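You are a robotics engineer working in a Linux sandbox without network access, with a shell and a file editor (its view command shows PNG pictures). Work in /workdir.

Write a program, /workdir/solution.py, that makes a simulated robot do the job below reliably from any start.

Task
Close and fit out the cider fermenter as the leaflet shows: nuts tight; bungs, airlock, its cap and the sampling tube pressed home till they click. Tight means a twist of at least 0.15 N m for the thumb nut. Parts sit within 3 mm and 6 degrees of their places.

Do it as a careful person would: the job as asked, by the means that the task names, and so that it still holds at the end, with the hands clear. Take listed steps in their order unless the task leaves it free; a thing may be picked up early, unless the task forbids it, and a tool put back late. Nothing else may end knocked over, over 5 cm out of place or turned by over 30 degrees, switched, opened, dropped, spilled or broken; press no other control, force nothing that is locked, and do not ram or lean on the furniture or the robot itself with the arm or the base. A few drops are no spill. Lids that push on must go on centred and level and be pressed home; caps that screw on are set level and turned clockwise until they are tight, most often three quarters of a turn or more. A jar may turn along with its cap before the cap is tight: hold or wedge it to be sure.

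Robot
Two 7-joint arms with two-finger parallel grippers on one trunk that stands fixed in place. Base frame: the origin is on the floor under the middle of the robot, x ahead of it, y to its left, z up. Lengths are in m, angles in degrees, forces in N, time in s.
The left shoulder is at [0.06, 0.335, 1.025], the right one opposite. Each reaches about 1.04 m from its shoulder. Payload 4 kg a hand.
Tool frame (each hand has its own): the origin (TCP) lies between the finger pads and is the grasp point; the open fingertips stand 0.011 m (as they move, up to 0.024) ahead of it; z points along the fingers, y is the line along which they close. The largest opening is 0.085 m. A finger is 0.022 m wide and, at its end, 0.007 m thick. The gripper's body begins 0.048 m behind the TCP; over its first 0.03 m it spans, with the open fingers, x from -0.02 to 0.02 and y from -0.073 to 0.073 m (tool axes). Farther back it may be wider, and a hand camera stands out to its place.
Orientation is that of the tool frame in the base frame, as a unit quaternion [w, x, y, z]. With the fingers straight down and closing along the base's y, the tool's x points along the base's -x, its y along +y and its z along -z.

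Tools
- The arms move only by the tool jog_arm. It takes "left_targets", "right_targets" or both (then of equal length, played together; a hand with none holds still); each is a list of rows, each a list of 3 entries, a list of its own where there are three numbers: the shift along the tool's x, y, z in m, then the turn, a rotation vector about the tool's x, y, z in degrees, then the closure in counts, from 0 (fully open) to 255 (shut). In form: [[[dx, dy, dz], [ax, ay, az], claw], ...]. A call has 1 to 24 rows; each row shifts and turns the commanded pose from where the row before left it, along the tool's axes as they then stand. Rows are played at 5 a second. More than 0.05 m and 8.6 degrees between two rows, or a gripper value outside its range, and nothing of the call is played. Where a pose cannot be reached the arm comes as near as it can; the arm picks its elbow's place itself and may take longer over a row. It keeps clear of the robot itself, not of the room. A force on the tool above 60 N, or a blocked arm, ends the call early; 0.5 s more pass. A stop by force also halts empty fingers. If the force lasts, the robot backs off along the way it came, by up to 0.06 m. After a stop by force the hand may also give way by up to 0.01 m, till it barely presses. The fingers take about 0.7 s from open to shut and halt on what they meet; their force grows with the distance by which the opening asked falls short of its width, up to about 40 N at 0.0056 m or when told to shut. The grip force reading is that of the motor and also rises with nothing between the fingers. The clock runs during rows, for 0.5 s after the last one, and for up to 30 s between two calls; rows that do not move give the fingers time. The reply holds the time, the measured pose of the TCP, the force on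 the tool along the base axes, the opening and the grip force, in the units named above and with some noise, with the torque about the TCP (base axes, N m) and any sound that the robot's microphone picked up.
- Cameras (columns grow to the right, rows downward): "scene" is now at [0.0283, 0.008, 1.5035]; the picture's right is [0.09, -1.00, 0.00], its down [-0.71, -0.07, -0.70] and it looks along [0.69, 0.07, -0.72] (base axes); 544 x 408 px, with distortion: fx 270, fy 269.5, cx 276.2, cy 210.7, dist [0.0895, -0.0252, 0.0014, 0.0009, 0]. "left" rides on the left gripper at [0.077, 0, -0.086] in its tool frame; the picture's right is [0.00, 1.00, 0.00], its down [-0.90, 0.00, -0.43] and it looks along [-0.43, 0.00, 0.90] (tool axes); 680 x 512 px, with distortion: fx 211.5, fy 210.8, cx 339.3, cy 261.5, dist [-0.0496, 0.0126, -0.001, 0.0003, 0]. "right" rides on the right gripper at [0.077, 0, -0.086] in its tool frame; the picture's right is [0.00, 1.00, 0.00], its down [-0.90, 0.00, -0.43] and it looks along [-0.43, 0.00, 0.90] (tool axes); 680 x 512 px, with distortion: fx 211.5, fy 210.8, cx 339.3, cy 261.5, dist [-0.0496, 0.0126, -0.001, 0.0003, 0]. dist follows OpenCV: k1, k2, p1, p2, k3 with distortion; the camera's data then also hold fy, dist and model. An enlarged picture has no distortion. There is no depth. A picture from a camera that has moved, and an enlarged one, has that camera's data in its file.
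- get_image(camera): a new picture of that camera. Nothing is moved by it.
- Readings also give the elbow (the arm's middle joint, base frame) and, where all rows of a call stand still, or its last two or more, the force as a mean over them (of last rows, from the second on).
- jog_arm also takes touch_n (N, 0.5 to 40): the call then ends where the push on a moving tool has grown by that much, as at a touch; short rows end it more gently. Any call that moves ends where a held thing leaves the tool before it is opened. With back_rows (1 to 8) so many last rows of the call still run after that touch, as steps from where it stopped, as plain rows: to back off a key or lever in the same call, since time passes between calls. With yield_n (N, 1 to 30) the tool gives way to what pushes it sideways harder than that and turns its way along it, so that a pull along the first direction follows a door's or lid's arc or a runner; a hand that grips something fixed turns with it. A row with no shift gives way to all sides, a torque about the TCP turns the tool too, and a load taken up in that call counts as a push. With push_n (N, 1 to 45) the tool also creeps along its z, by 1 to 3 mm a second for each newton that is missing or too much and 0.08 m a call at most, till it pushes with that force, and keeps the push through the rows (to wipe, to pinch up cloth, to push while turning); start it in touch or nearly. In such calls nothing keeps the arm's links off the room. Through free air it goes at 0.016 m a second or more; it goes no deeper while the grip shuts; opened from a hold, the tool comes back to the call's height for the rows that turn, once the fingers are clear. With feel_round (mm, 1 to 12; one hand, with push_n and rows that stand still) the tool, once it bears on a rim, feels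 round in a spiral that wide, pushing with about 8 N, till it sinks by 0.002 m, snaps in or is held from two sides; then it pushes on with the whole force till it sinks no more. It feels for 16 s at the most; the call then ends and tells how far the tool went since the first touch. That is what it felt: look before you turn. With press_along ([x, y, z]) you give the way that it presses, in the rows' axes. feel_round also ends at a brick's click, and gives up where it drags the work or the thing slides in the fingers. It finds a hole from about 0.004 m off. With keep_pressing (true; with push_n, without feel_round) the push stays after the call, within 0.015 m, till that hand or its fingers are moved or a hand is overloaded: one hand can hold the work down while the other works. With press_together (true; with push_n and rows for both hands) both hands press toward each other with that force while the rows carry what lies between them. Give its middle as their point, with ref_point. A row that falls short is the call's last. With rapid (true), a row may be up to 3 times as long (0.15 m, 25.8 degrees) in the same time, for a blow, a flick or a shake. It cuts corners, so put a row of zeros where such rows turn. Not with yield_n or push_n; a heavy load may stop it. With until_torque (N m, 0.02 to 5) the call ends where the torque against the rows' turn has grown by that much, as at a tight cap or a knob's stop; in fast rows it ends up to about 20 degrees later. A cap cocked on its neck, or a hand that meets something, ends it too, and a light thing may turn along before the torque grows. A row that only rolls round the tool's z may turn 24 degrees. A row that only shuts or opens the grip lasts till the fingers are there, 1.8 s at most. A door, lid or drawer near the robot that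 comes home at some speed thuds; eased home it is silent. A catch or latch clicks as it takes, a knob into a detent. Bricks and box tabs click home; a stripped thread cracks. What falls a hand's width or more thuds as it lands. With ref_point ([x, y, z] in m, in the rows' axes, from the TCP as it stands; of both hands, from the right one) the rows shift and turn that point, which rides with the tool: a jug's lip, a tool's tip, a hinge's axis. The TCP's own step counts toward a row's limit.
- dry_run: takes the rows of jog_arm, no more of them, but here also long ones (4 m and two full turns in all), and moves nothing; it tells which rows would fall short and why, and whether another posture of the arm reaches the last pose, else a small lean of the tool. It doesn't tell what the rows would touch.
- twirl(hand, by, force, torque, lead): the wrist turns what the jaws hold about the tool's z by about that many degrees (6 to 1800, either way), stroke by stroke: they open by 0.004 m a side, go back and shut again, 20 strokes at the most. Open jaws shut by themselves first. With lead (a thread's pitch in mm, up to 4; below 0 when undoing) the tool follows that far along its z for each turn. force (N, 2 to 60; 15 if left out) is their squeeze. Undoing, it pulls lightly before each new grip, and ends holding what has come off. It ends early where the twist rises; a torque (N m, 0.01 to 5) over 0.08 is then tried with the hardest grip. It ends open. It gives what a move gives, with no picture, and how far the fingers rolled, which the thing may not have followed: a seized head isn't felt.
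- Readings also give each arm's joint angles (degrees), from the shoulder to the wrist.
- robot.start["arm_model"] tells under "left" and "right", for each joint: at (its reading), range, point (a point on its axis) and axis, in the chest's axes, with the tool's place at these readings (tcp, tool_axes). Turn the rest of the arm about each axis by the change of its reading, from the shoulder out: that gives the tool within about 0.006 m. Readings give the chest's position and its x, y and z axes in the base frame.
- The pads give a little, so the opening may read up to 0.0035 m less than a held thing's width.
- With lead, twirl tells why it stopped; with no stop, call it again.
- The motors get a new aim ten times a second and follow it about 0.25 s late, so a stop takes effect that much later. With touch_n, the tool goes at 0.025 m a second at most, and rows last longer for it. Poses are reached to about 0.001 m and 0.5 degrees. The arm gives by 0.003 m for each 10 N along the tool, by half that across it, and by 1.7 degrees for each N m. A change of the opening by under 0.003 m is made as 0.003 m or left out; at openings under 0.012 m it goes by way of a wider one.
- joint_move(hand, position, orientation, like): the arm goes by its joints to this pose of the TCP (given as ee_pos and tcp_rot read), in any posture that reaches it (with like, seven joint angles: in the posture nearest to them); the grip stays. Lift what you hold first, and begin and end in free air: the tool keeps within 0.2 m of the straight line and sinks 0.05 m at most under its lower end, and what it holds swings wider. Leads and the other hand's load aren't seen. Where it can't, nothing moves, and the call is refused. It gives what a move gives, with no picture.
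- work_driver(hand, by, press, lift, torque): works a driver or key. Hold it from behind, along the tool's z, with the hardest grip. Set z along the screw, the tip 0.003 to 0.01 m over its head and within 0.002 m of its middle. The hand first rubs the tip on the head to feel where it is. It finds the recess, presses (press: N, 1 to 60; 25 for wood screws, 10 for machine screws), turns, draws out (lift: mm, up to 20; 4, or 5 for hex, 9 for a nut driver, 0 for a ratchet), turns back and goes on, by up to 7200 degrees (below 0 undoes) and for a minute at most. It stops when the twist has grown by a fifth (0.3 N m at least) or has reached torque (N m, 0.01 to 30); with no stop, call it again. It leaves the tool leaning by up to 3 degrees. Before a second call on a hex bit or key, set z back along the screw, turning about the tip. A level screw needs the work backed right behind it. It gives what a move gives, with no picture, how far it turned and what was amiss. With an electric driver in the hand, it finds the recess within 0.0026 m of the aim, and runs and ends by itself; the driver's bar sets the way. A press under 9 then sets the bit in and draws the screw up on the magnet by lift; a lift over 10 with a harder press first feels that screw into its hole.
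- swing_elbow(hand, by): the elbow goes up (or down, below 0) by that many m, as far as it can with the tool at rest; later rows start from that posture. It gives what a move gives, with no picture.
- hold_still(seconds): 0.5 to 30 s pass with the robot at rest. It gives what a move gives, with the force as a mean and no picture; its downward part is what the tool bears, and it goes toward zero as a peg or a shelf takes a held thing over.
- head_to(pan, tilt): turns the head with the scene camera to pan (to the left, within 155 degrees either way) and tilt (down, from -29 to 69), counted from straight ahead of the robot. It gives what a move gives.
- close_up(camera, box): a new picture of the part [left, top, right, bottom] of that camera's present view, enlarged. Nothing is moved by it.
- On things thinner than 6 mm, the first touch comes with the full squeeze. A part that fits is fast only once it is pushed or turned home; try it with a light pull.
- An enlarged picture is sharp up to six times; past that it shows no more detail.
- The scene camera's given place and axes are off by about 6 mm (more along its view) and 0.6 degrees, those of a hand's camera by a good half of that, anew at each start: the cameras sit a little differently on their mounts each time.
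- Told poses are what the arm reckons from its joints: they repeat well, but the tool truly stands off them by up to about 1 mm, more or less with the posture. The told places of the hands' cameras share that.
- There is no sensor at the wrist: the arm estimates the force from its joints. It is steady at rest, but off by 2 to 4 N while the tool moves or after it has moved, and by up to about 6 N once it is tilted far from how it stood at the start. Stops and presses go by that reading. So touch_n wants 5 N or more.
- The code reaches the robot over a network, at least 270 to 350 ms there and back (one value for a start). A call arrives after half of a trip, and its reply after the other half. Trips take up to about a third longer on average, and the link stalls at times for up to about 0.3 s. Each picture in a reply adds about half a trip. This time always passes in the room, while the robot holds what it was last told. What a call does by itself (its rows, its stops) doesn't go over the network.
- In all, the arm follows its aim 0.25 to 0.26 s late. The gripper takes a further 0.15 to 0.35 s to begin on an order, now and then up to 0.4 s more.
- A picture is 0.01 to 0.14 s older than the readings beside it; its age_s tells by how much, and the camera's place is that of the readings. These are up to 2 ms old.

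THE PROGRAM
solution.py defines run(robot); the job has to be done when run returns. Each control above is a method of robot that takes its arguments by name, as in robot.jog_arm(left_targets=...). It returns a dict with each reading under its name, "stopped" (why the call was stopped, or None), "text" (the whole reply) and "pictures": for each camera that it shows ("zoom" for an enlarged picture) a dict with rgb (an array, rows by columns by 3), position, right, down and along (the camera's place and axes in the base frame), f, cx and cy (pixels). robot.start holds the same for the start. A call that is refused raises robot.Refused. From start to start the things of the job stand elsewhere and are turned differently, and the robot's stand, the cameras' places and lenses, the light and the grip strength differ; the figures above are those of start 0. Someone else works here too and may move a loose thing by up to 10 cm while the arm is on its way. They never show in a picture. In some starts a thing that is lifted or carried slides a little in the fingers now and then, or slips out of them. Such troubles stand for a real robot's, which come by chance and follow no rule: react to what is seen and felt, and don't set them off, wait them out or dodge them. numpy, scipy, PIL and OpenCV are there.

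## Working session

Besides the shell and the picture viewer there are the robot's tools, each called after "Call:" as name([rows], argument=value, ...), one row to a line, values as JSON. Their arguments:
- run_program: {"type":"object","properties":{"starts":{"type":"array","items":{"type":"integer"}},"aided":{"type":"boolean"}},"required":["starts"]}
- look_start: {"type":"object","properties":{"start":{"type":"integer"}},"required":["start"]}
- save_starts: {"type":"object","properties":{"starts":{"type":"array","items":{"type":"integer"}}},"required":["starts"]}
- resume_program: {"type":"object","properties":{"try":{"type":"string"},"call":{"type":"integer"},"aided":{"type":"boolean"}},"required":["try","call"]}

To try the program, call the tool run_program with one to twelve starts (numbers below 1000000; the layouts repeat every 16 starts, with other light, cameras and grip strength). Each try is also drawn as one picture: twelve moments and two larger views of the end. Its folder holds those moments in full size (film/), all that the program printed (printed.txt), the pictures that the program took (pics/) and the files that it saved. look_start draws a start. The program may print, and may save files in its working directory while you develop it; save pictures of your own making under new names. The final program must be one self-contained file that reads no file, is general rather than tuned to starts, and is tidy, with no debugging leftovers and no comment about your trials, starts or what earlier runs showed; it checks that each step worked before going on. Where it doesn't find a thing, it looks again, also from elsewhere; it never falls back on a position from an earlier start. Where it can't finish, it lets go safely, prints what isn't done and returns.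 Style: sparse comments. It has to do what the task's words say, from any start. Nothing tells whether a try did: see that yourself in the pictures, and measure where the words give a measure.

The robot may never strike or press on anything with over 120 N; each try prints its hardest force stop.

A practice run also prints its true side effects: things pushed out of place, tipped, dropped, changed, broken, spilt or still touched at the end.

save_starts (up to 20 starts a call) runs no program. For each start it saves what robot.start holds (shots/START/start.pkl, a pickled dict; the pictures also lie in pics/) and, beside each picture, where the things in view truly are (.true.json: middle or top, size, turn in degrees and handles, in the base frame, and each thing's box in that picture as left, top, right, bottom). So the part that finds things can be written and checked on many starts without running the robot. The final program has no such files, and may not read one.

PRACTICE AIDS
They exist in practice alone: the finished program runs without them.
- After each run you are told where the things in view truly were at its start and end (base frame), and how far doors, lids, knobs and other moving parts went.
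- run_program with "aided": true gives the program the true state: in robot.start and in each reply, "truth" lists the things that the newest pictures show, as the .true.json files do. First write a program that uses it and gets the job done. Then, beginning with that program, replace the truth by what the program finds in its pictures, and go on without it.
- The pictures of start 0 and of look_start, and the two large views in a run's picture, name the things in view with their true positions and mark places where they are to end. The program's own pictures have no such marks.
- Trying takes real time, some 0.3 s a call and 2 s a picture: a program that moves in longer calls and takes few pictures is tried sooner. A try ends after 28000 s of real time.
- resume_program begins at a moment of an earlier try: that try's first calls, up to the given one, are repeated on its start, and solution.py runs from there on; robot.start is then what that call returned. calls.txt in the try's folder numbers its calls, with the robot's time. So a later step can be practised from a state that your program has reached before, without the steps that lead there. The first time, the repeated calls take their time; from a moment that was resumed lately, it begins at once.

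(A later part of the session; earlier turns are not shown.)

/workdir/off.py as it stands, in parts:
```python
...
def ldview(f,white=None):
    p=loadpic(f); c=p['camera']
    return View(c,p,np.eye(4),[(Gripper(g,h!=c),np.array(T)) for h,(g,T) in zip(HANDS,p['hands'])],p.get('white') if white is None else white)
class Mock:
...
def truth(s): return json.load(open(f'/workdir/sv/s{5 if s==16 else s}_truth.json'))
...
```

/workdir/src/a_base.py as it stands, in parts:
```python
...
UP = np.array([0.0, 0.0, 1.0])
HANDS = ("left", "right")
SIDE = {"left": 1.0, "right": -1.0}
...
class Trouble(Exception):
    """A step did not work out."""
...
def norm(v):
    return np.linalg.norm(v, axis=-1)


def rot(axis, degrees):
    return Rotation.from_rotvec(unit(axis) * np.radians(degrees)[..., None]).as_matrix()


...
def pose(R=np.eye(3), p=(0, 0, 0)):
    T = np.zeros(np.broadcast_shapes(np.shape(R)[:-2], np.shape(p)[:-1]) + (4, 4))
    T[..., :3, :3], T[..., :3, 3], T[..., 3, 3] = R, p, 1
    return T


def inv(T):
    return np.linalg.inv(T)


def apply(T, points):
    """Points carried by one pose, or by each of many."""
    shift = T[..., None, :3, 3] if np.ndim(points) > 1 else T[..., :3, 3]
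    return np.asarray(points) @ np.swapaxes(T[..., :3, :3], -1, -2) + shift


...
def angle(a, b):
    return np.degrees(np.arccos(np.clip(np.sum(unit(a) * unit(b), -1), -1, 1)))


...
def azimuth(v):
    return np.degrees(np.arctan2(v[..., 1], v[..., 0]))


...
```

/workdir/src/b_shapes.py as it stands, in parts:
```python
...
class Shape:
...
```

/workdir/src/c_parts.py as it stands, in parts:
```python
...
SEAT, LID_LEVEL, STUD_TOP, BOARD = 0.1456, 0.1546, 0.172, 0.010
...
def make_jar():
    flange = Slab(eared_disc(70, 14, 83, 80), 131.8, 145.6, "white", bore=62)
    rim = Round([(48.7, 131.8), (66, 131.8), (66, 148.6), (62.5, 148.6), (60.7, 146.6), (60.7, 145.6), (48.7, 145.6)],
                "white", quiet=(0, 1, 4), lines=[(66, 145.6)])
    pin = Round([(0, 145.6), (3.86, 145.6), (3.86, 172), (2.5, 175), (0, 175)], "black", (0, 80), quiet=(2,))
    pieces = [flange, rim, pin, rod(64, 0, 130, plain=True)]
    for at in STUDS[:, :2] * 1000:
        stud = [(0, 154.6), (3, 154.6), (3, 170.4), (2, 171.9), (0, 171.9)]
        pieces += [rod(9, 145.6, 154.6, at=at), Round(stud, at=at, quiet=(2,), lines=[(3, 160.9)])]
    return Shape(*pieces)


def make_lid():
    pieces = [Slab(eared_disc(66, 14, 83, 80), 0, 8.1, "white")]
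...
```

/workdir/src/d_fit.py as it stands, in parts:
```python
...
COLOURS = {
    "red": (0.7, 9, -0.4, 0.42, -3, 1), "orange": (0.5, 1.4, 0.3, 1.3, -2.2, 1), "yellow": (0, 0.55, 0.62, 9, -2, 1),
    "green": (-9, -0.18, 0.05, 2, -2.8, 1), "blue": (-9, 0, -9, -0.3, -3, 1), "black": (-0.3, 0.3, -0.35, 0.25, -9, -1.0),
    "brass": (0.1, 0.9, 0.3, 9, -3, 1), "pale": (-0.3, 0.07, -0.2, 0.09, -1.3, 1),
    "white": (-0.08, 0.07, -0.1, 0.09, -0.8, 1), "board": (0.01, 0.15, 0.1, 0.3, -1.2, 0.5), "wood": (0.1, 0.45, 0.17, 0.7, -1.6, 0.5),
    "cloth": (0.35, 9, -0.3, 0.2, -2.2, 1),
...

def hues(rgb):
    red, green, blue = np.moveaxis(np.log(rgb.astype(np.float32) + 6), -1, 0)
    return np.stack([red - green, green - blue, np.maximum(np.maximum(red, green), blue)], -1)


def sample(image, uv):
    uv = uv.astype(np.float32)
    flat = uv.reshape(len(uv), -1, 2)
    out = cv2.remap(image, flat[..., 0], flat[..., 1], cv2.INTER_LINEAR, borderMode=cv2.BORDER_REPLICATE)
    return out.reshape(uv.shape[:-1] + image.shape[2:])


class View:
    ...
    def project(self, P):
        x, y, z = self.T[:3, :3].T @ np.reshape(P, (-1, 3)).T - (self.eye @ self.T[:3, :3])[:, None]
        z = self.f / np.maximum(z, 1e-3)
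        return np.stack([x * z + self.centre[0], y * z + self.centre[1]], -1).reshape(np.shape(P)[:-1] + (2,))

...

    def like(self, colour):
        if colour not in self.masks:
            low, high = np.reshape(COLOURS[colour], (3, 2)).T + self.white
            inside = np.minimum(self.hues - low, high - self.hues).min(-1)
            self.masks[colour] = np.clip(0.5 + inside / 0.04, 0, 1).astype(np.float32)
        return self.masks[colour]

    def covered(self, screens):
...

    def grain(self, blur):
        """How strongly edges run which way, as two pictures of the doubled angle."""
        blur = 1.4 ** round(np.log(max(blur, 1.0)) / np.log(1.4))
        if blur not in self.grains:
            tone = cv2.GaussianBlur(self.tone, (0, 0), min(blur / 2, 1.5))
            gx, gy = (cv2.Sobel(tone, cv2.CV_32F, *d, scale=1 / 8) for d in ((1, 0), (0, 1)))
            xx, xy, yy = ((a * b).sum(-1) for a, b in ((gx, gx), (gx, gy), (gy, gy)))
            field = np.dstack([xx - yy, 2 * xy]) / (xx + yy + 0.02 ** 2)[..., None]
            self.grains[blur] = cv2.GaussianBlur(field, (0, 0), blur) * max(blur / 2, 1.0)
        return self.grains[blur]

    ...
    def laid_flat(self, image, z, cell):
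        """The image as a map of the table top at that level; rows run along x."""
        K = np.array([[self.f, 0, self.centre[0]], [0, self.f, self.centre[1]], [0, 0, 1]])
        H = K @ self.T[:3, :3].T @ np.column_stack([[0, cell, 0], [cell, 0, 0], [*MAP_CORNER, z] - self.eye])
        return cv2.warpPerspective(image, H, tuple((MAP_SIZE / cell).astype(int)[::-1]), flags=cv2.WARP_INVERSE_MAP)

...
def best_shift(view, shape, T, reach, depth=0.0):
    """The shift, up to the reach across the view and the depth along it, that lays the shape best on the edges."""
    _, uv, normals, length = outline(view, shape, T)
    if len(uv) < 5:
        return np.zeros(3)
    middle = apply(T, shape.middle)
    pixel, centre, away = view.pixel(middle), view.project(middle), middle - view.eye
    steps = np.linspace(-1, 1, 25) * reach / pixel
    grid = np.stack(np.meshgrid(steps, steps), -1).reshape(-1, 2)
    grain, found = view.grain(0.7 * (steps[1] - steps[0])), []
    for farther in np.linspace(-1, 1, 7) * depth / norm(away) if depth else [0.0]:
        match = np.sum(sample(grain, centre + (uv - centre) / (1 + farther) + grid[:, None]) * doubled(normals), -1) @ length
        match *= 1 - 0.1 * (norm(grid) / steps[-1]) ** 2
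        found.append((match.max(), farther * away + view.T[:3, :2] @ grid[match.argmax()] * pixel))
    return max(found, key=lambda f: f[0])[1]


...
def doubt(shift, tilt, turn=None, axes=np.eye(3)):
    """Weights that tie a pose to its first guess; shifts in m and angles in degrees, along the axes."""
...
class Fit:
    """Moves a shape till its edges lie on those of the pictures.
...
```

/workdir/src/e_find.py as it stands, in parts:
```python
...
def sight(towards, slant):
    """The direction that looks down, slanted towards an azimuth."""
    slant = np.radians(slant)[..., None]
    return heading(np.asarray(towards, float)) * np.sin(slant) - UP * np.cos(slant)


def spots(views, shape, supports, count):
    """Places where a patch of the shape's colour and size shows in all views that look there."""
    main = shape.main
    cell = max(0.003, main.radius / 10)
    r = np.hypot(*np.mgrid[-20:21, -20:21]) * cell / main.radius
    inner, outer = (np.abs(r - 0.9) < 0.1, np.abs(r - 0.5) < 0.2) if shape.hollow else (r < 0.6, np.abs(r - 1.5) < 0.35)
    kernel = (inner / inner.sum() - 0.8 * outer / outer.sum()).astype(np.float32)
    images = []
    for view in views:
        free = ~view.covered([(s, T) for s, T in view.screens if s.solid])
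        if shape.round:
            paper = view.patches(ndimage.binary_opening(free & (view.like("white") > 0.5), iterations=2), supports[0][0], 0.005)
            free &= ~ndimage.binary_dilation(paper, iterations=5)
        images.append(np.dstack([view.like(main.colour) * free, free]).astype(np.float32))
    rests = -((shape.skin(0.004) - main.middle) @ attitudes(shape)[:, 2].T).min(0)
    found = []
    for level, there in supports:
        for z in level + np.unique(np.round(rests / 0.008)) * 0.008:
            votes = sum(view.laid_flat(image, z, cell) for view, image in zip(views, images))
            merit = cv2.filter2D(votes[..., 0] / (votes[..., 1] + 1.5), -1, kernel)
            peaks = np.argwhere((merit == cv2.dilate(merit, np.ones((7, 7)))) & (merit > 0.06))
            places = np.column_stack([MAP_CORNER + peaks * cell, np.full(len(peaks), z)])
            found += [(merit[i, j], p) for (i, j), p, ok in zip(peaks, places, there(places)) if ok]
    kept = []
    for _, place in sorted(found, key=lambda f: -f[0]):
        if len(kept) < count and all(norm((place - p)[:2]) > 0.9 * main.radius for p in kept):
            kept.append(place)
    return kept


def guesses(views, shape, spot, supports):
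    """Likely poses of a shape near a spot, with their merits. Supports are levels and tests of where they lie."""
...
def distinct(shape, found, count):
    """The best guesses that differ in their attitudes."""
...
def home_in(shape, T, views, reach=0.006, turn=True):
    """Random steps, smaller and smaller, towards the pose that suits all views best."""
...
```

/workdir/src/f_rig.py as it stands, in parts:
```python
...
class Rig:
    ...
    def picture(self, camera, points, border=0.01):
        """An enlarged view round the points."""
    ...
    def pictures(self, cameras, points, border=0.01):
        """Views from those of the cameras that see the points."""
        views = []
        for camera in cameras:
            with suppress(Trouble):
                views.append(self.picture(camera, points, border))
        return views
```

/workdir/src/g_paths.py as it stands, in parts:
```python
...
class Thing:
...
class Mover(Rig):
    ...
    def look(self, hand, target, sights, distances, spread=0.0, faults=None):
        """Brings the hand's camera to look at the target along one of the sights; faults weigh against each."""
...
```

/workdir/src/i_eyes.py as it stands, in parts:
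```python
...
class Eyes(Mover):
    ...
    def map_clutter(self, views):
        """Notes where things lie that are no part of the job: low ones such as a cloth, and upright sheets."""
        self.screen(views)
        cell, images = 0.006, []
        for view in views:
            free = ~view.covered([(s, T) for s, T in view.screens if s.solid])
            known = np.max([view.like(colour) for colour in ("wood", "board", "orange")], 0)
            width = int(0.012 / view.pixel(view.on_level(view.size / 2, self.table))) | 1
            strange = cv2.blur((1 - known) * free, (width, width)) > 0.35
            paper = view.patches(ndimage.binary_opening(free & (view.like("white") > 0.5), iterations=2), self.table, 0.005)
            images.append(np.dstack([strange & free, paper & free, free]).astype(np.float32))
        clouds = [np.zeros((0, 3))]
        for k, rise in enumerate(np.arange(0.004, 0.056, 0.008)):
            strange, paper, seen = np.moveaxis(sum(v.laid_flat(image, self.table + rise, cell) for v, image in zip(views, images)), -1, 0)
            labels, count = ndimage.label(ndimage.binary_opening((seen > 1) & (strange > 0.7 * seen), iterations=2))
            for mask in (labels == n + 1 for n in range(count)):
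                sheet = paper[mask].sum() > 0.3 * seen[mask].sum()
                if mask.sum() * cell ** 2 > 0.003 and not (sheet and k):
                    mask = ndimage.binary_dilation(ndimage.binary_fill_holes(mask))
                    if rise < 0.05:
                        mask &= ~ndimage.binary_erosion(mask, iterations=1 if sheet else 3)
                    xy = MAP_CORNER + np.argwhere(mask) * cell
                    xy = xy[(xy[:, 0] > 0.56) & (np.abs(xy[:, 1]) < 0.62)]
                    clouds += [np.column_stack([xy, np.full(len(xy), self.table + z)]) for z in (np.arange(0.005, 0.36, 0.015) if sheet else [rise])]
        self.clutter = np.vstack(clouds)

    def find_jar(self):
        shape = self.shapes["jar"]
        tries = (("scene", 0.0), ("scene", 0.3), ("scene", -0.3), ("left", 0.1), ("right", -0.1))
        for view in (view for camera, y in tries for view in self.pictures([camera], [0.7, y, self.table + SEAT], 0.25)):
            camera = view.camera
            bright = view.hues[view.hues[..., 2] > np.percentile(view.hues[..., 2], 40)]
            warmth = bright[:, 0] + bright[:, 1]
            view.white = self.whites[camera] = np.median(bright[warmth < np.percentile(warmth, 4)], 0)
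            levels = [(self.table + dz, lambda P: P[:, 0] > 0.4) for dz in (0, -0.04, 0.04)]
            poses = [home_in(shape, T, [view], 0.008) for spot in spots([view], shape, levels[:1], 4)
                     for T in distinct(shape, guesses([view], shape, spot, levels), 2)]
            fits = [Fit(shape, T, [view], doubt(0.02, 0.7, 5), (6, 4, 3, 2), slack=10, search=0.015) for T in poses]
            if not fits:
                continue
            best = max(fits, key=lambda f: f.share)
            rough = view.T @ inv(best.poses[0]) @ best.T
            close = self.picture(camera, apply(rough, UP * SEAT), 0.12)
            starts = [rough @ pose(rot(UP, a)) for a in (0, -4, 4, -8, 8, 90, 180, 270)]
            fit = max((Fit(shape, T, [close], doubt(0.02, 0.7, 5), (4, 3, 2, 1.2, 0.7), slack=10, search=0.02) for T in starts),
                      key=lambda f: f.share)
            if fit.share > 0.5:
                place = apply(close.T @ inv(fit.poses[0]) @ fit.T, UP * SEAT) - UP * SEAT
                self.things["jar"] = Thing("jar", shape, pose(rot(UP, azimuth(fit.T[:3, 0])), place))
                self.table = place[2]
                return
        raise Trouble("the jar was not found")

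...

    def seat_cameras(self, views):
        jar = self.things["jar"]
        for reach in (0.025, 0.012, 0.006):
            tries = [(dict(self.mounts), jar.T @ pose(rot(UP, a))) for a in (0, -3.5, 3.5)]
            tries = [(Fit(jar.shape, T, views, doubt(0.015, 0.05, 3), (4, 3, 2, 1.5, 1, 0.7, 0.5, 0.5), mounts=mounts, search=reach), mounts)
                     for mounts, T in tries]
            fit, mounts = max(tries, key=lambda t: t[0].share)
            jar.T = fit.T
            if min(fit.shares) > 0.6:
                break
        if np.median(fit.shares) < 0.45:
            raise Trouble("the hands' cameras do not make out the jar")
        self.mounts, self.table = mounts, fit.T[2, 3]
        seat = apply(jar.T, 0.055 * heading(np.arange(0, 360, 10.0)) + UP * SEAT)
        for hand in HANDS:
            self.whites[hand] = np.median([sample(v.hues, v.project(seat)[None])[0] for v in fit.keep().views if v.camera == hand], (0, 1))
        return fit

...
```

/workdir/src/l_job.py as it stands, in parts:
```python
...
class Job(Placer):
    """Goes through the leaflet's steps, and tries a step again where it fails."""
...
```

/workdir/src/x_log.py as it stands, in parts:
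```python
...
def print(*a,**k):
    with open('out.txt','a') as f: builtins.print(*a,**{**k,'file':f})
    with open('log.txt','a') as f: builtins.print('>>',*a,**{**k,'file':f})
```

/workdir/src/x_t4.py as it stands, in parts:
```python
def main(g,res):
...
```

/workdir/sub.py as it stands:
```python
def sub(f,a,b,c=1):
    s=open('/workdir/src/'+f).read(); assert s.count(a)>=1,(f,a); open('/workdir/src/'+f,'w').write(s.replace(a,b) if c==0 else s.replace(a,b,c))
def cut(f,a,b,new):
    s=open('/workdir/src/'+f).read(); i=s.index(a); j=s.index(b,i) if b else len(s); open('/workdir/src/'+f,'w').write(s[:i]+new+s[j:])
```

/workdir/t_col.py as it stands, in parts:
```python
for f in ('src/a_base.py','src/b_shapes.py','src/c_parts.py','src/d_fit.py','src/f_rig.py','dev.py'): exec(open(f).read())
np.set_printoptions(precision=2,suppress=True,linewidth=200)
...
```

```bash
cd /workdir; for s in 2 4; do echo "--- $s"; tail -3 runs/025_start$s/printed.txt; cat runs/025_start$s/out.txt | cut -c1-200; done; for s in 5 14 11 13 7; do echo "--- $s"; grep -v "^  p\[" runs/025_start$s/out.txt | grep -B3 -A1 -E "Trouble" | grep -v "checkpoint trouble" | cut -c1-220 | head -24; done; dmesg 2>/dev/null | tail -3; free -m
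```

```text
--- 2
--- 4
--- 5
Trouble: the jar was not found.
      at find_jar:1538 < survey:2211 Trouble call 15
Trouble: the jar was not found.
      at find_jar:1538 < survey:2211 Trouble call 26
Trouble: the jar was not found.
      at find_jar:1538 < survey:2211 Trouble call 37
Trouble: the jar was not found.
      at find_jar:1538 < survey:2211 Trouble call 48
Trouble: the jar was not found.
      at find_jar:1538 < survey:2211 Trouble call 59
Trouble: the jar was not found.
      at find_jar:1538 < survey:2211 Trouble call 70
--- 14
Trouble: the right hand finds no place to look from.
      at look:1270 < calibrate:1546 < survey:2212 NoWay call 10
Trouble: the left camera does not see the place.
      at picture:1080 < _saved:2357 < find_jar:1529 < survey:2211 Trouble call 19
Trouble: the right hand finds no place to look from.
      at look:1270 < calibrate:1546 < survey:2212 NoWay call 36
Trouble: the right hand finds no place to look from.
      at look:1270 < calibrate:1546 < survey:2212 NoWay call 54
Trouble: the right hand finds no place to look from.
      at look:1270 < calibrate:1546 < survey:2212 NoWay call 72
Trouble: the right hand finds no place to look from.
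      at look:1270 < calibrate:1546 < survey:2212 NoWay call 90
--- 11
== checkpoint first nut: call 154 t=525.1 cpu=86
   locate second nut [0.679 0.193 0.751] m0.64 err [ 0.2  0.7 -0.7] tilt 58/57 # 159
   choose second nut c4.7 right tilt 35 w27  # 159
Trouble: the fingers met something on their way to the second nut.
      at close_in:1785 < seize:1788 < w:2397 < take:1822 < fetch:1836 < install:2242 Trouble call 168
--
   seize right ('second nut', 0.0264) # 181
second nut right 0.0264 lean 32 599.2
   entered second nut [1.1 7.9 0.2]
Trouble: the second nut is not where it was.
      at close_in:1777 < seize:1788 < w:2397 < screw:2150 < install:2250 Trouble call 207
Trouble: the second nut is not where it was.
      at close_in:1777 < seize:1788 < w:2397 < screw:2150 < install:2250 Trouble call 213
Trouble: the second nut is not where it was.
      at close_in:1777 < seize:1788 < w:2397 < screw:2150 < install:2250 Trouble call 219
Trouble: the second nut is not where it was.
      at close_in:1777 < seize:1788 < w:2397 < screw:2150 < install:2250 Trouble call 225
Trouble: the second nut is not where it was.
      at close_in:1777 < seize:1788 < w:2397 < screw:2150 < install:2250 Trouble call 231
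--- 13
   seize right ('second nut', 0.0267) # 171
second nut right 0.0267 lean 9 534.0
   entered second nut [0.4 5.6 1.6]
Trouble: the right hand has no room to start from.
      at stand_off:1758 < close_in:1765 < seize:1788 < w:2397 < screw:2150 < install:2250 Trouble call 192
Trouble: the right hand has no room to start from.
      at stand_off:1758 < close_in:1765 < seize:1788 < w:2397 < screw:2150 < install:2250 Trouble call 194
Trouble: the right hand has no room to start from.
      at stand_off:1758 < close_in:1765 < seize:1788 < w:2397 < screw:2150 < install:2250 Trouble call 196
Trouble: the right hand has no room to start from.
      at stand_off:1758 < close_in:1765 < seize:1788 < w:2397 < screw:2150 < install:2250 Trouble call 198
Trouble: the right hand has no room to start from.
      at stand_off:1758 < close_in:1765 < seize:1788 < w:2397 < screw:2150 < install:2250 Trouble call 200
Trouble: the right hand has no room to start from.
      at stand_off:1758 < close_in:1765 < seize:1788 < w:2397 < screw:2150 < install:2250 Trouble call 202
--- 7
== checkpoint yellow bung: call 312 t=1022.1 cpu=108
   locate airlock body [ 0.58  -0.218  0.765] m0.70 err [ 1.  -0.7 -0.9] tilt 90/90 # 316
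   choose airlock body c4.0 right tilt 135 w8 HO # 316
Trouble: the right hand has no room to start from.
      at stand_off:1758 < close_in:1765 < seize:1788 < w:2397 < take:1822 < fetch:1836 < install:2242 Trouble call 317
   locate airlock body [ 0.58  -0.218  0.765] m0.68 err [ 0.7 -0.7 -0.7] tilt 90/90 # 323
   choose airlock body c3.9 right tilt 135 w8 HO # 323
Trouble: the right hand has no room to start from.
      at stand_off:1758 < close_in:1765 < seize:1788 < w:2397 < take:1822 < fetch:1836 < install:2242 Trouble call 324
   locate airlock body [ 0.58  -0.218  0.765] m0.65 err [ 0.9 -0.6 -0.6] tilt 90/90 # 329
   choose airlock body c3.7 right tilt 135 w8 HO # 329
Trouble: the right hand has no room to start from.
      at stand_off:1758 < close_in:1765 < seize:1788 < w:2397 < take:1822 < fetch:1836 < install:2242 Trouble call 330
   locate airlock body [ 0.58  -0.218  0.765] m0.69 err [ 0.8 -0.6 -0.6] tilt 90/90 # 336
   choose airlock body c3.5 right tilt 135 w8 HO # 336
Trouble: the right hand has no room to start from.
      at stand_off:1758 < close_in:1765 < seize:1788 < w:2397 < take:1822 < fetch:1836 < install:2242 Trouble call 337
   find thermometer [ 0.8545 -0.2338  0.7504] # 349
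   locate airlock body [ 0.58  -0.218  0.765] m0.66 err [ 0.8 -1.1 -1. ] tilt 90/90 # 349
   choose airlock body c3.4 right tilt 135 w8 HO # 349
Trouble: the right hand has no room to start from.
      at stand_off:1758 < close_in:1765 < seize:1788 < w:2397 < take:1822 < fetch:1836 < install:2242 Trouble call 350
   locate airlock body [ 0.58  -0.218  0.765] m0.62 err [ 1.  -0.6 -0.7] tilt 90/90 # 356
   choose airlock body c3.1 right tilt 135 w8 HO # 356
               total        used        free      shared  buff/cache   available
Mem:            3984         346        3531          13         330        3638
Swap:              0           0           0cat: runs/025_start2/out.txt: No such file or directory
cat: runs/025_start4/out.txt: No such file or directory
```

View /tmp/m.png

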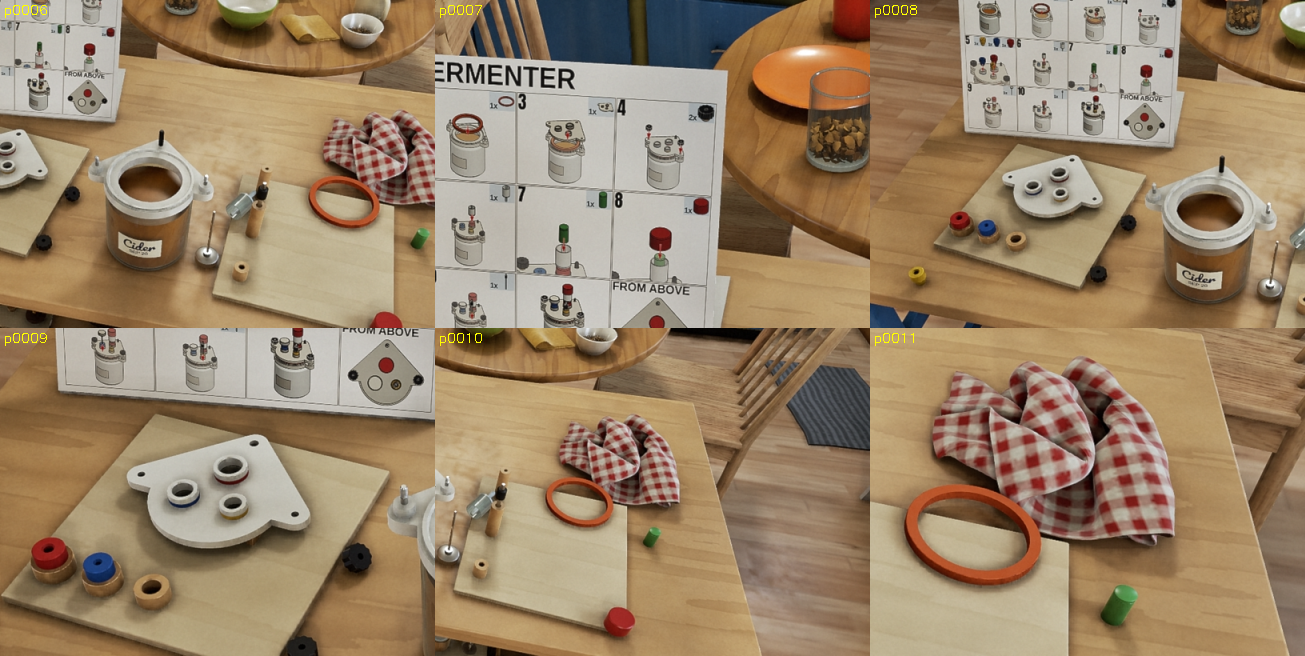

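```bash
cd /workdir && grep -n "\.like(\|\.hues\|\.grain(" src/[a-m]_*.py | cut -c1-170; cat > /tmp/t8.py <<'E'
exec(open('off.py').read())
g=Job(Mock(5)); shape=g.shapes['jar']
view=ldview('runs/025_start5/p0006')
bright = view.hues[view.hues[..., 2] > np.percentile(view.hues[..., 2], 40)]
warmth = bright[:, 0] + bright[:, 1]
view.white = np.median(bright[warmth < np.percentile(warmth, 4)], 0)
print(view.white)
levels = [(g.table + dz, lambda P: P[:, 0] > 0.4) for dz in (0, -0.04, 0.04)]
for spot in spots([view], shape, levels[:1], 8):
    gs=guesses([view], shape, spot, levels)
    for T in distinct(shape,gs,2):
        T=home_in(shape,T,[view],0.008); f=Fit(shape, T, [view], doubt(0.02, 0.7, 5), (6, 4, 3, 2), slack=10, search=0.015)
        print(spot,round(max(m for m,_ in gs),2),T[:3,3],azimuth(T[:3,0]).round(),round(f.share,2))
cv2.imwrite('/tmp/m.png',np.hstack([view.rgb[:,:,::-1],np.dstack([view.like('white')*255]*3)]))
E
OMP_NUM_THREADS=1 python3 /tmp/t8.py; ls runs/007_start32 | head -8
```

```text
src/d_fit.py:39:        self.hues = hues(cv2.GaussianBlur(self.rgb, (0, 0), 1.0))
src/d_fit.py:66:            inside = np.minimum(self.hues - low, high - self.hues).min(-1)
src/d_fit.py:162:    grain, found = view.grain(0.7 * (steps[1] - steps[0])), []
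src/e_find.py:15:    edges = (np.sum(sample(view.grain(blur / pixel), uv) * doubled(unit(step)), -1) * view.framed(uv)) @ -weights
src/e_find.py:19:        colour += (sample(view.like(name), uv[:, k]) * view.framed(uv[:, k])) @ shades[k]
src/e_find.py:35:            inside, around = (sample(view.hues[..., 2], view.project(P)[None]) for P in (end, wall))
src/e_find.py:67:            paper = view.patches(ndimage.binary_opening(free & (view.like("white") > 0.5), iterations=2), supports[0][0], 0.005)
src/e_find.py:69:        images.append(np.dstack([view.like(main.colour) * free, free]).astype(np.float32))
src/i_eyes.py:107:            known = np.max([view.like(colour) for colour in ("wood", "board", "orange")], 0)
src/i_eyes.py:110:            paper = view.patches(ndimage.binary_opening(free & (view.like("white") > 0.5), iterations=2), self.table, 0.005)
src/i_eyes.py:132:            bright = view.hues[view.hues[..., 2] > np.percentile(view.hues[..., 2], 40)]
src/i_eyes.py:179:            self.whites[hand] = np.median([sample(v.hues, v.project(seat)[None])[0] for v in fit.keep().views if v.camera == hand], (0, 1))
[0.0097 0.0297 5.3132]
[0.8222 0.3094 0.876 ] 0.64 [0.8235 0.2612 0.7438] 21.0 0.18
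[0.8222 0.3094 0.876 ] 0.64 [0.8247 0.2747 0.7406] -70.0 0.22
[1.0282 0.4173 0.876 ] 0.4 [1.016  0.4085 0.7001] -42.0 0.17
[1.0282 0.4173 0.876 ] 0.4 [1.0076 0.4054 0.6982] -129.0 0.22
[1.1164 0.2996 0.876 ] 0.45 [1.1632 0.3179 0.6968] 67.0 0.15
[1.1164 0.2996 0.876 ] 0.45 [1.0921 0.3151 0.7371] -129.0 0.22
[0.9693 0.3486 0.876 ] 0.45 [0.9966 0.3049 0.7053] 43.0 0.14
[0.9693 0.3486 0.876 ] 0.45 [0.9391 0.318  0.7456] -31.0 0.13
[0.6358 0.0641 0.876 ] 1.18 [0.6513 0.1038 0.7361] 179.0 0.48
[0.6358 0.0641 0.876 ] 1.18 [0.6145 0.0956 0.7695] -90.0 0.36
[0.6652 0.3192 0.876 ] 0.42 [0.6988 0.3749 0.6908] 178.0 0.24
[0.6652 0.3192 0.876 ] 0.42 [0.6757 0.3645 0.7363] 139.0 0.18
calls.txt
film
film.png
log.txt
pics
printed.txt
solution.py
state.pkl[ WARN:0@4.108] global loadsave.cpp:1063 imwrite_ Unsupported depth image for selected encoder is fallbacked to CV_8U.
```

View /tmp/m.png

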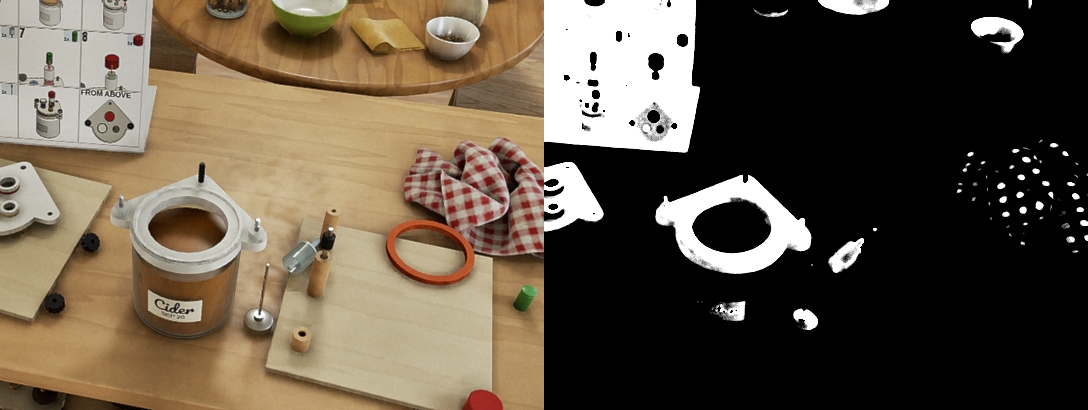

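```bash
cd /workdir && python3 - <<'E'
from sub import *
sub('c_parts.py','''lines=[(3, 160.9)])]
    return Shape(*pieces)
''','''lines=[(3, 160.9)])]
    jar = Shape(*pieces)
    jar.main, jar.hollow = rim, True
    return jar
''')
sub('d_fit.py','''def hues(rgb):
    red, green, blue = np.moveaxis(np.log(rgb.astype(np.float32) + 6), -1, 0)
    return np.stack([red - green, green - blue, np.maximum(np.maximum(red, green), blue)], -1)


''','')
sub('d_fit.py','''        self.hues = hues(cv2.GaussianBlur(self.rgb, (0, 0), 1.0))
''','')
sub('d_fit.py','''    def like(self, colour):
        if colour not in self.masks:
            low, high = np.reshape(COLOURS[colour], (3, 2)).T + self.white
            inside = np.minimum(self.hues - low, high - self.hues).min(-1)
            self.masks[colour] = np.clip(0.5 + inside / 0.04, 0, 1).astype(np.float32)
        return self.masks[colour]
''','''    def hues(self):
        red, green, blue = np.moveaxis(np.log(cv2.GaussianBlur(self.rgb, (0, 0), 1.0).astype(np.float32) + 6), -1, 0)
        return np.stack([red - green, green - blue, np.maximum(np.maximum(red, green), blue)], -1)

    def like(self, colour, uv=None):
        """How well the picture, or some points of it, match a colour: from 0 to 1."""
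        if colour not in self.masks:
            hues, (low, high) = self.hues(), (np.reshape(COLOURS[colour], (3, 2)).T + self.white).astype(np.float32)
            a, b, c = np.moveaxis(np.minimum(hues - low, high - hues), -1, 0)
            self.masks[colour] = (255 * np.clip(0.5 + np.minimum(np.minimum(a, b), c) / 0.04, 0, 1)).astype(np.uint8)
        return (self.masks[colour] if uv is None else sample(self.masks[colour], uv)) / np.float32(255)
''')
sub('d_fit.py','''    def grain(self, blur):
        """How strongly edges run which way, as two pictures of the doubled angle."""''','''    def grain(self, blur, uv):
        """How strongly edges run which way at these points, as vectors of the doubled angle."""''')
sub('d_fit.py','''            self.grains[blur] = cv2.GaussianBlur(field, (0, 0), blur) * max(blur / 2, 1.0)
        return self.grains[blur]''','''            self.grains[blur] = (cv2.GaussianBlur(field, (0, 0), blur) * 30000).astype(np.int16)
        return sample(self.grains[blur], uv) * np.float32(max(blur / 2, 1.0) / 30000)''')
sub('d_fit.py','''    grain, found = view.grain(0.7 * (steps[1] - steps[0])), []''','''    blur, found = 0.7 * (steps[1] - steps[0]), []''')
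sub('d_fit.py','sample(grain, centre + (uv - centre) / (1 + farther) + grid[:, None])','view.grain(blur, centre + (uv - centre) / (1 + farther) + grid[:, None])')
sub('e_find.py','sample(view.grain(blur / pixel), uv)','view.grain(blur / pixel, uv)')
sub('e_find.py','sample(view.like(name), uv[:, k])','view.like(name, uv[:, k])')
sub('e_find.py','sample(view.hues[..., 2], view.project(P)[None])','sample(view.hues()[..., 2], view.project(P)[None])')
sub('e_find.py','''        images.append(np.dstack([view.like(main.colour) * free, free]).astype(np.float32))''','''        images.append((255 * np.dstack([view.like(main.colour) * free, free])).astype(np.uint8))''')
sub('e_find.py','''            votes = sum(view.laid_flat(image, z, cell) for view, image in zip(views, images))''','''            votes = sum(view.laid_flat(image, z, cell) for view, image in zip(views, images))''')
sub('d_fit.py','''        """The image as a map of the table top at that level; rows run along x."""''','''        """An image of bytes as a map, from 0 to 1, of the table top at that level; rows run along x."""''')
sub('d_fit.py','flags=cv2.WARP_INVERSE_MAP)','flags=cv2.WARP_INVERSE_MAP) / np.float32(255)')
sub('i_eyes.py','np.dstack([strange & free, paper & free, free]).astype(np.float32)','255 * np.dstack([strange & free, paper & free, free]).astype(np.uint8)')
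sub('i_eyes.py','sample(v.hues, v.project(seat)[None])','sample(v.hues(), v.project(seat)[None])')
cut('i_eyes.py','    def find_jar(self):','    def seat_cameras(','''    def rough_jars(self, view):
        """Likely poses of the jar in one wide view."""
        shape, hues = self.shapes["jar"], view.hues()
        bright = hues[hues[..., 2] > np.percentile(hues[..., 2], 40)]
        warmth = bright[:, 0] + bright[:, 1]
        view.white = self.whites[view.camera] = np.median(bright[warmth < np.percentile(warmth, 4)], 0)
        levels = [(self.table + dz, lambda P: (P[:, 0] > 0.45) & (P[:, 0] < 1.0)) for dz in (0, -0.04, 0.04)]
        found = [guesses([view], shape, spot, levels) for spot in spots([view], shape, levels[:1], 8)]
        found = sorted(found, key=lambda some: -max((merit for merit, _ in some), default=0))[:3]
        poses = [home_in(shape, T, [view], 0.008) for some in found for T in distinct(shape, some, 2)]
        fits = [Fit(shape, T, [view], doubt(0.02, 0.7, 5), (6, 4, 3, 2), slack=10, search=0.015) for T in poses]
        return [view.T @ inv(fit.poses[0]) @ fit.T for fit in sorted(fits, key=lambda f: -f.share)[:2]]

    def find_jar(self):
        shape = self.shapes["jar"]
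        tries = (("scene", 0.0), ("scene", 0.25), ("scene", -0.25), ("left", 0.1), ("right", -0.1))
        wide = (view for camera, y in tries for view in self.pictures([camera], [0.7, y, self.table + SEAT], 0.25))
        for camera, rough in ((view.camera, T) for view in wide for T in self.rough_jars(view)):
            close = self.picture(camera, apply(rough, UP * SEAT), 0.12)
            starts = [rough @ pose(rot(UP, a)) for a in (0, -4, 4, -8, 8, 90, 180, 270)]
            fit = max((Fit(shape, T, [close], doubt(0.02, 0.7, 5), (4, 3, 2, 1.2, 0.7), slack=10, search=0.02) for T in starts),
                      key=lambda f: f.share)
            if fit.share > 0.5 * self.strictness ** 0.5:
                place = apply(close.T @ inv(fit.poses[0]) @ fit.T, UP * SEAT) - UP * SEAT
                self.things["jar"] = Thing("jar", shape, pose(rot(UP, azimuth(fit.T[:3, 0])), place))
                self.table = place[2]
                return
        raise Trouble("the jar was not found")

    def calibrate(self):
        """Finds the jar, the table and the seats of the hands' cameras from several views of the jar's top."""
        jar, views = self.things["jar"], []
        top, turns, slants = apply(jar.T, UP * SEAT), np.array([0, 20, -20, 0, 40, 40]), np.array([0, 0, 0, 12, 12, 25])
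        for hand in HANDS:
            for towards, slant, distance in ((10, 35, 0.27), (0, 5, 0.24), (-70, 35, 0.3)):
                lines = sight((towards - turns) * SIDE[hand], slant + slants)
                self.look(hand, top, lines, [distance, distance + 0.04], 0.09, np.abs(turns) / 20 + slants / 6)
                views.append(self.picture(hand, top, 0.1))
        return self.seat_cameras(views)

''')
E
grep "^#\|REF" runs/025_start14/log.txt | sed -n 5,10p | cut -c1-170; ls runs/007_start32/ | tr '\n' ' ' | cut -c1-300
cat > /tmp/t8.py <<'E'
exec(open('off.py').read())
for d in sorted(glob.glob('runs/025_*'))+sorted(glob.glob('runs/00[78]_*')):
    s=int(d.split('start')[1])%16; g=Job(Mock(s))
    f=sorted(glob.glob(d+'/p0*.png')+glob.glob(d+'/v00.png'))[0]
    view=ldview(f); t=time.process_time(); r=g.rough_jars(view); tr=[t for t in truth(s) if t['name']=='cider fermenter'][0]
    print(d[5:],view.camera,[(int(norm(apply(T,g.shapes['jar'].middle)-tr['centre'])*1000),int(azimuth(T[:3,0])-tr['yaw'])) for T in r],round(time.process_time()-t))
E
OMP_NUM_THREADS=1 python3 /tmp/t7.py | tail -1 & OMP_NUM_THREADS=1 python3 /tmp/t8.py | paste - - - ; wait
```

```text
#5 joint_move left {'position': [0.576, 0.174, 1.022], 'like': [-41.938, 25.497, -73.806, 113.359, 57.142, 26.367, 20.501]} rows=0 t=22.0 p=[0.5761, 0.1732, 1.022] q=[-40
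#6 close_up  {'camera': 'left', 'box': [235, 169, 443, 325]}
#7 joint_move left {'position': [0.625, 0.173, 1.019], 'like': [-20.315, 31.813, -54.505, 86.719, 32.853, 51.91, -9.463]} rows=0 t=25.0 p=[0.6254, 0.172, 1.0188] q=[-20, 
#8 close_up  {'camera': 'left', 'box': [220, 150, 456, 327]}
#9 joint_move left {'position': [0.597, 0.24, 1.047], 'like': [-52.796, 26.348, -68.451, 103.69, 9.006, 30.564, -38.203]} rows=0 t=27.9 p=[0.5963, 0.2399, 1.0478] q=[-50,
#10 close_up  {'camera': 'left', 'box': [245, 170, 432, 311]}
calls.txt film film.png log.txt pics printed.txt solution.py state.pkl v00.json v00.png v01.json v01.png v02.json v02.png v03.json v03.png v04.json v04.png v05.json v05.png v06.json v06.png v07.json v07.png v08.json v08.png v09.json v09.png v10.json v10.png v11.json v11.png v12.json v12.png v13.json
thermometer 407 [6, 6, 5, 6, 5, 7, 7, 5] 32
025_start10 scene [(6, 0), (15, 103)] 3	025_start11 scene [(21, 0), (10, -89)] 3	025_start13 scene [(13, 0), (21, 90)] 3
025_start14 scene [(6, 0), (11, -86)] 3	025_start2 scene [(16, 0), (13, 93)] 3	025_start4 scene [(5, 0), (12, -88)] 3
025_start5 scene [(16, 0), (23, 270)] 4	025_start7 scene [(5, 0), (19, 94)] 3	007_start32 scene [(13, 0), (23, 86)] 3
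007_start33 scene [(4, 0), (18, -88)] 3	007_start34 scene [(12, 0), (10, 90)] 3	007_start35 scene [(8, 0), (13, -88)] 3
007_start36 scene [(11, 0), (18, -87)] 3	007_start37 scene [(16, 0), (32, 93)] 3	007_start38 scene [(20, 0), (15, 93)] 3
007_start39 scene [(13, 0), (20, 275)] 3	008_start40 scene [(4, 0), (18, 93)] 3	008_start41 scene [(3, 0), (16, 271)] 3
008_start42 scene [(15, 0), (24, -89)] 3	008_start43 scene [(15, 0), (20, -89)] 3	008_start44 scene [(12, 0), (4, 89)] 3
008_start45 scene [(12, 0), (9, 274)] 3	008_start46 scene [(15, 0), (17, 95)] 3	008_start47 scene [(11, 0), (12, 89)] 3
008_start53 scene [(12, 0), (26, 81)] 3		
```

```bash
cd /workdir && wc -l src/*.py && cat build.sh
```

```text
   184 src/a_base.py
   216 src/b_shapes.py
   115 src/c_parts.py
   273 src/d_fit.py
   126 src/e_find.py
   181 src/f_rig.py
   185 src/g_paths.py
   107 src/h_grips.py
   266 src/i_eyes.py
   296 src/j_hands.py
   253 src/k_place.py
   130 src/l_job.py
    72 src/x_dev.py
    42 src/x_geo.py
    46 src/x_log.py
    61 src/x_rig0.py
    14 src/x_survey.py
    13 src/x_t1.py
    27 src/x_t2.py
    14 src/x_t3.py
    14 src/x_t4.py
     5 src/x_t5.py
    14 src/x_t6.py
  2654 total
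#!/bin/bash
# build.sh extra... : concatenates the sources into solution.py
cd /workdir/src; cat [a-m]_*.py "$@" > ../solution.py
```

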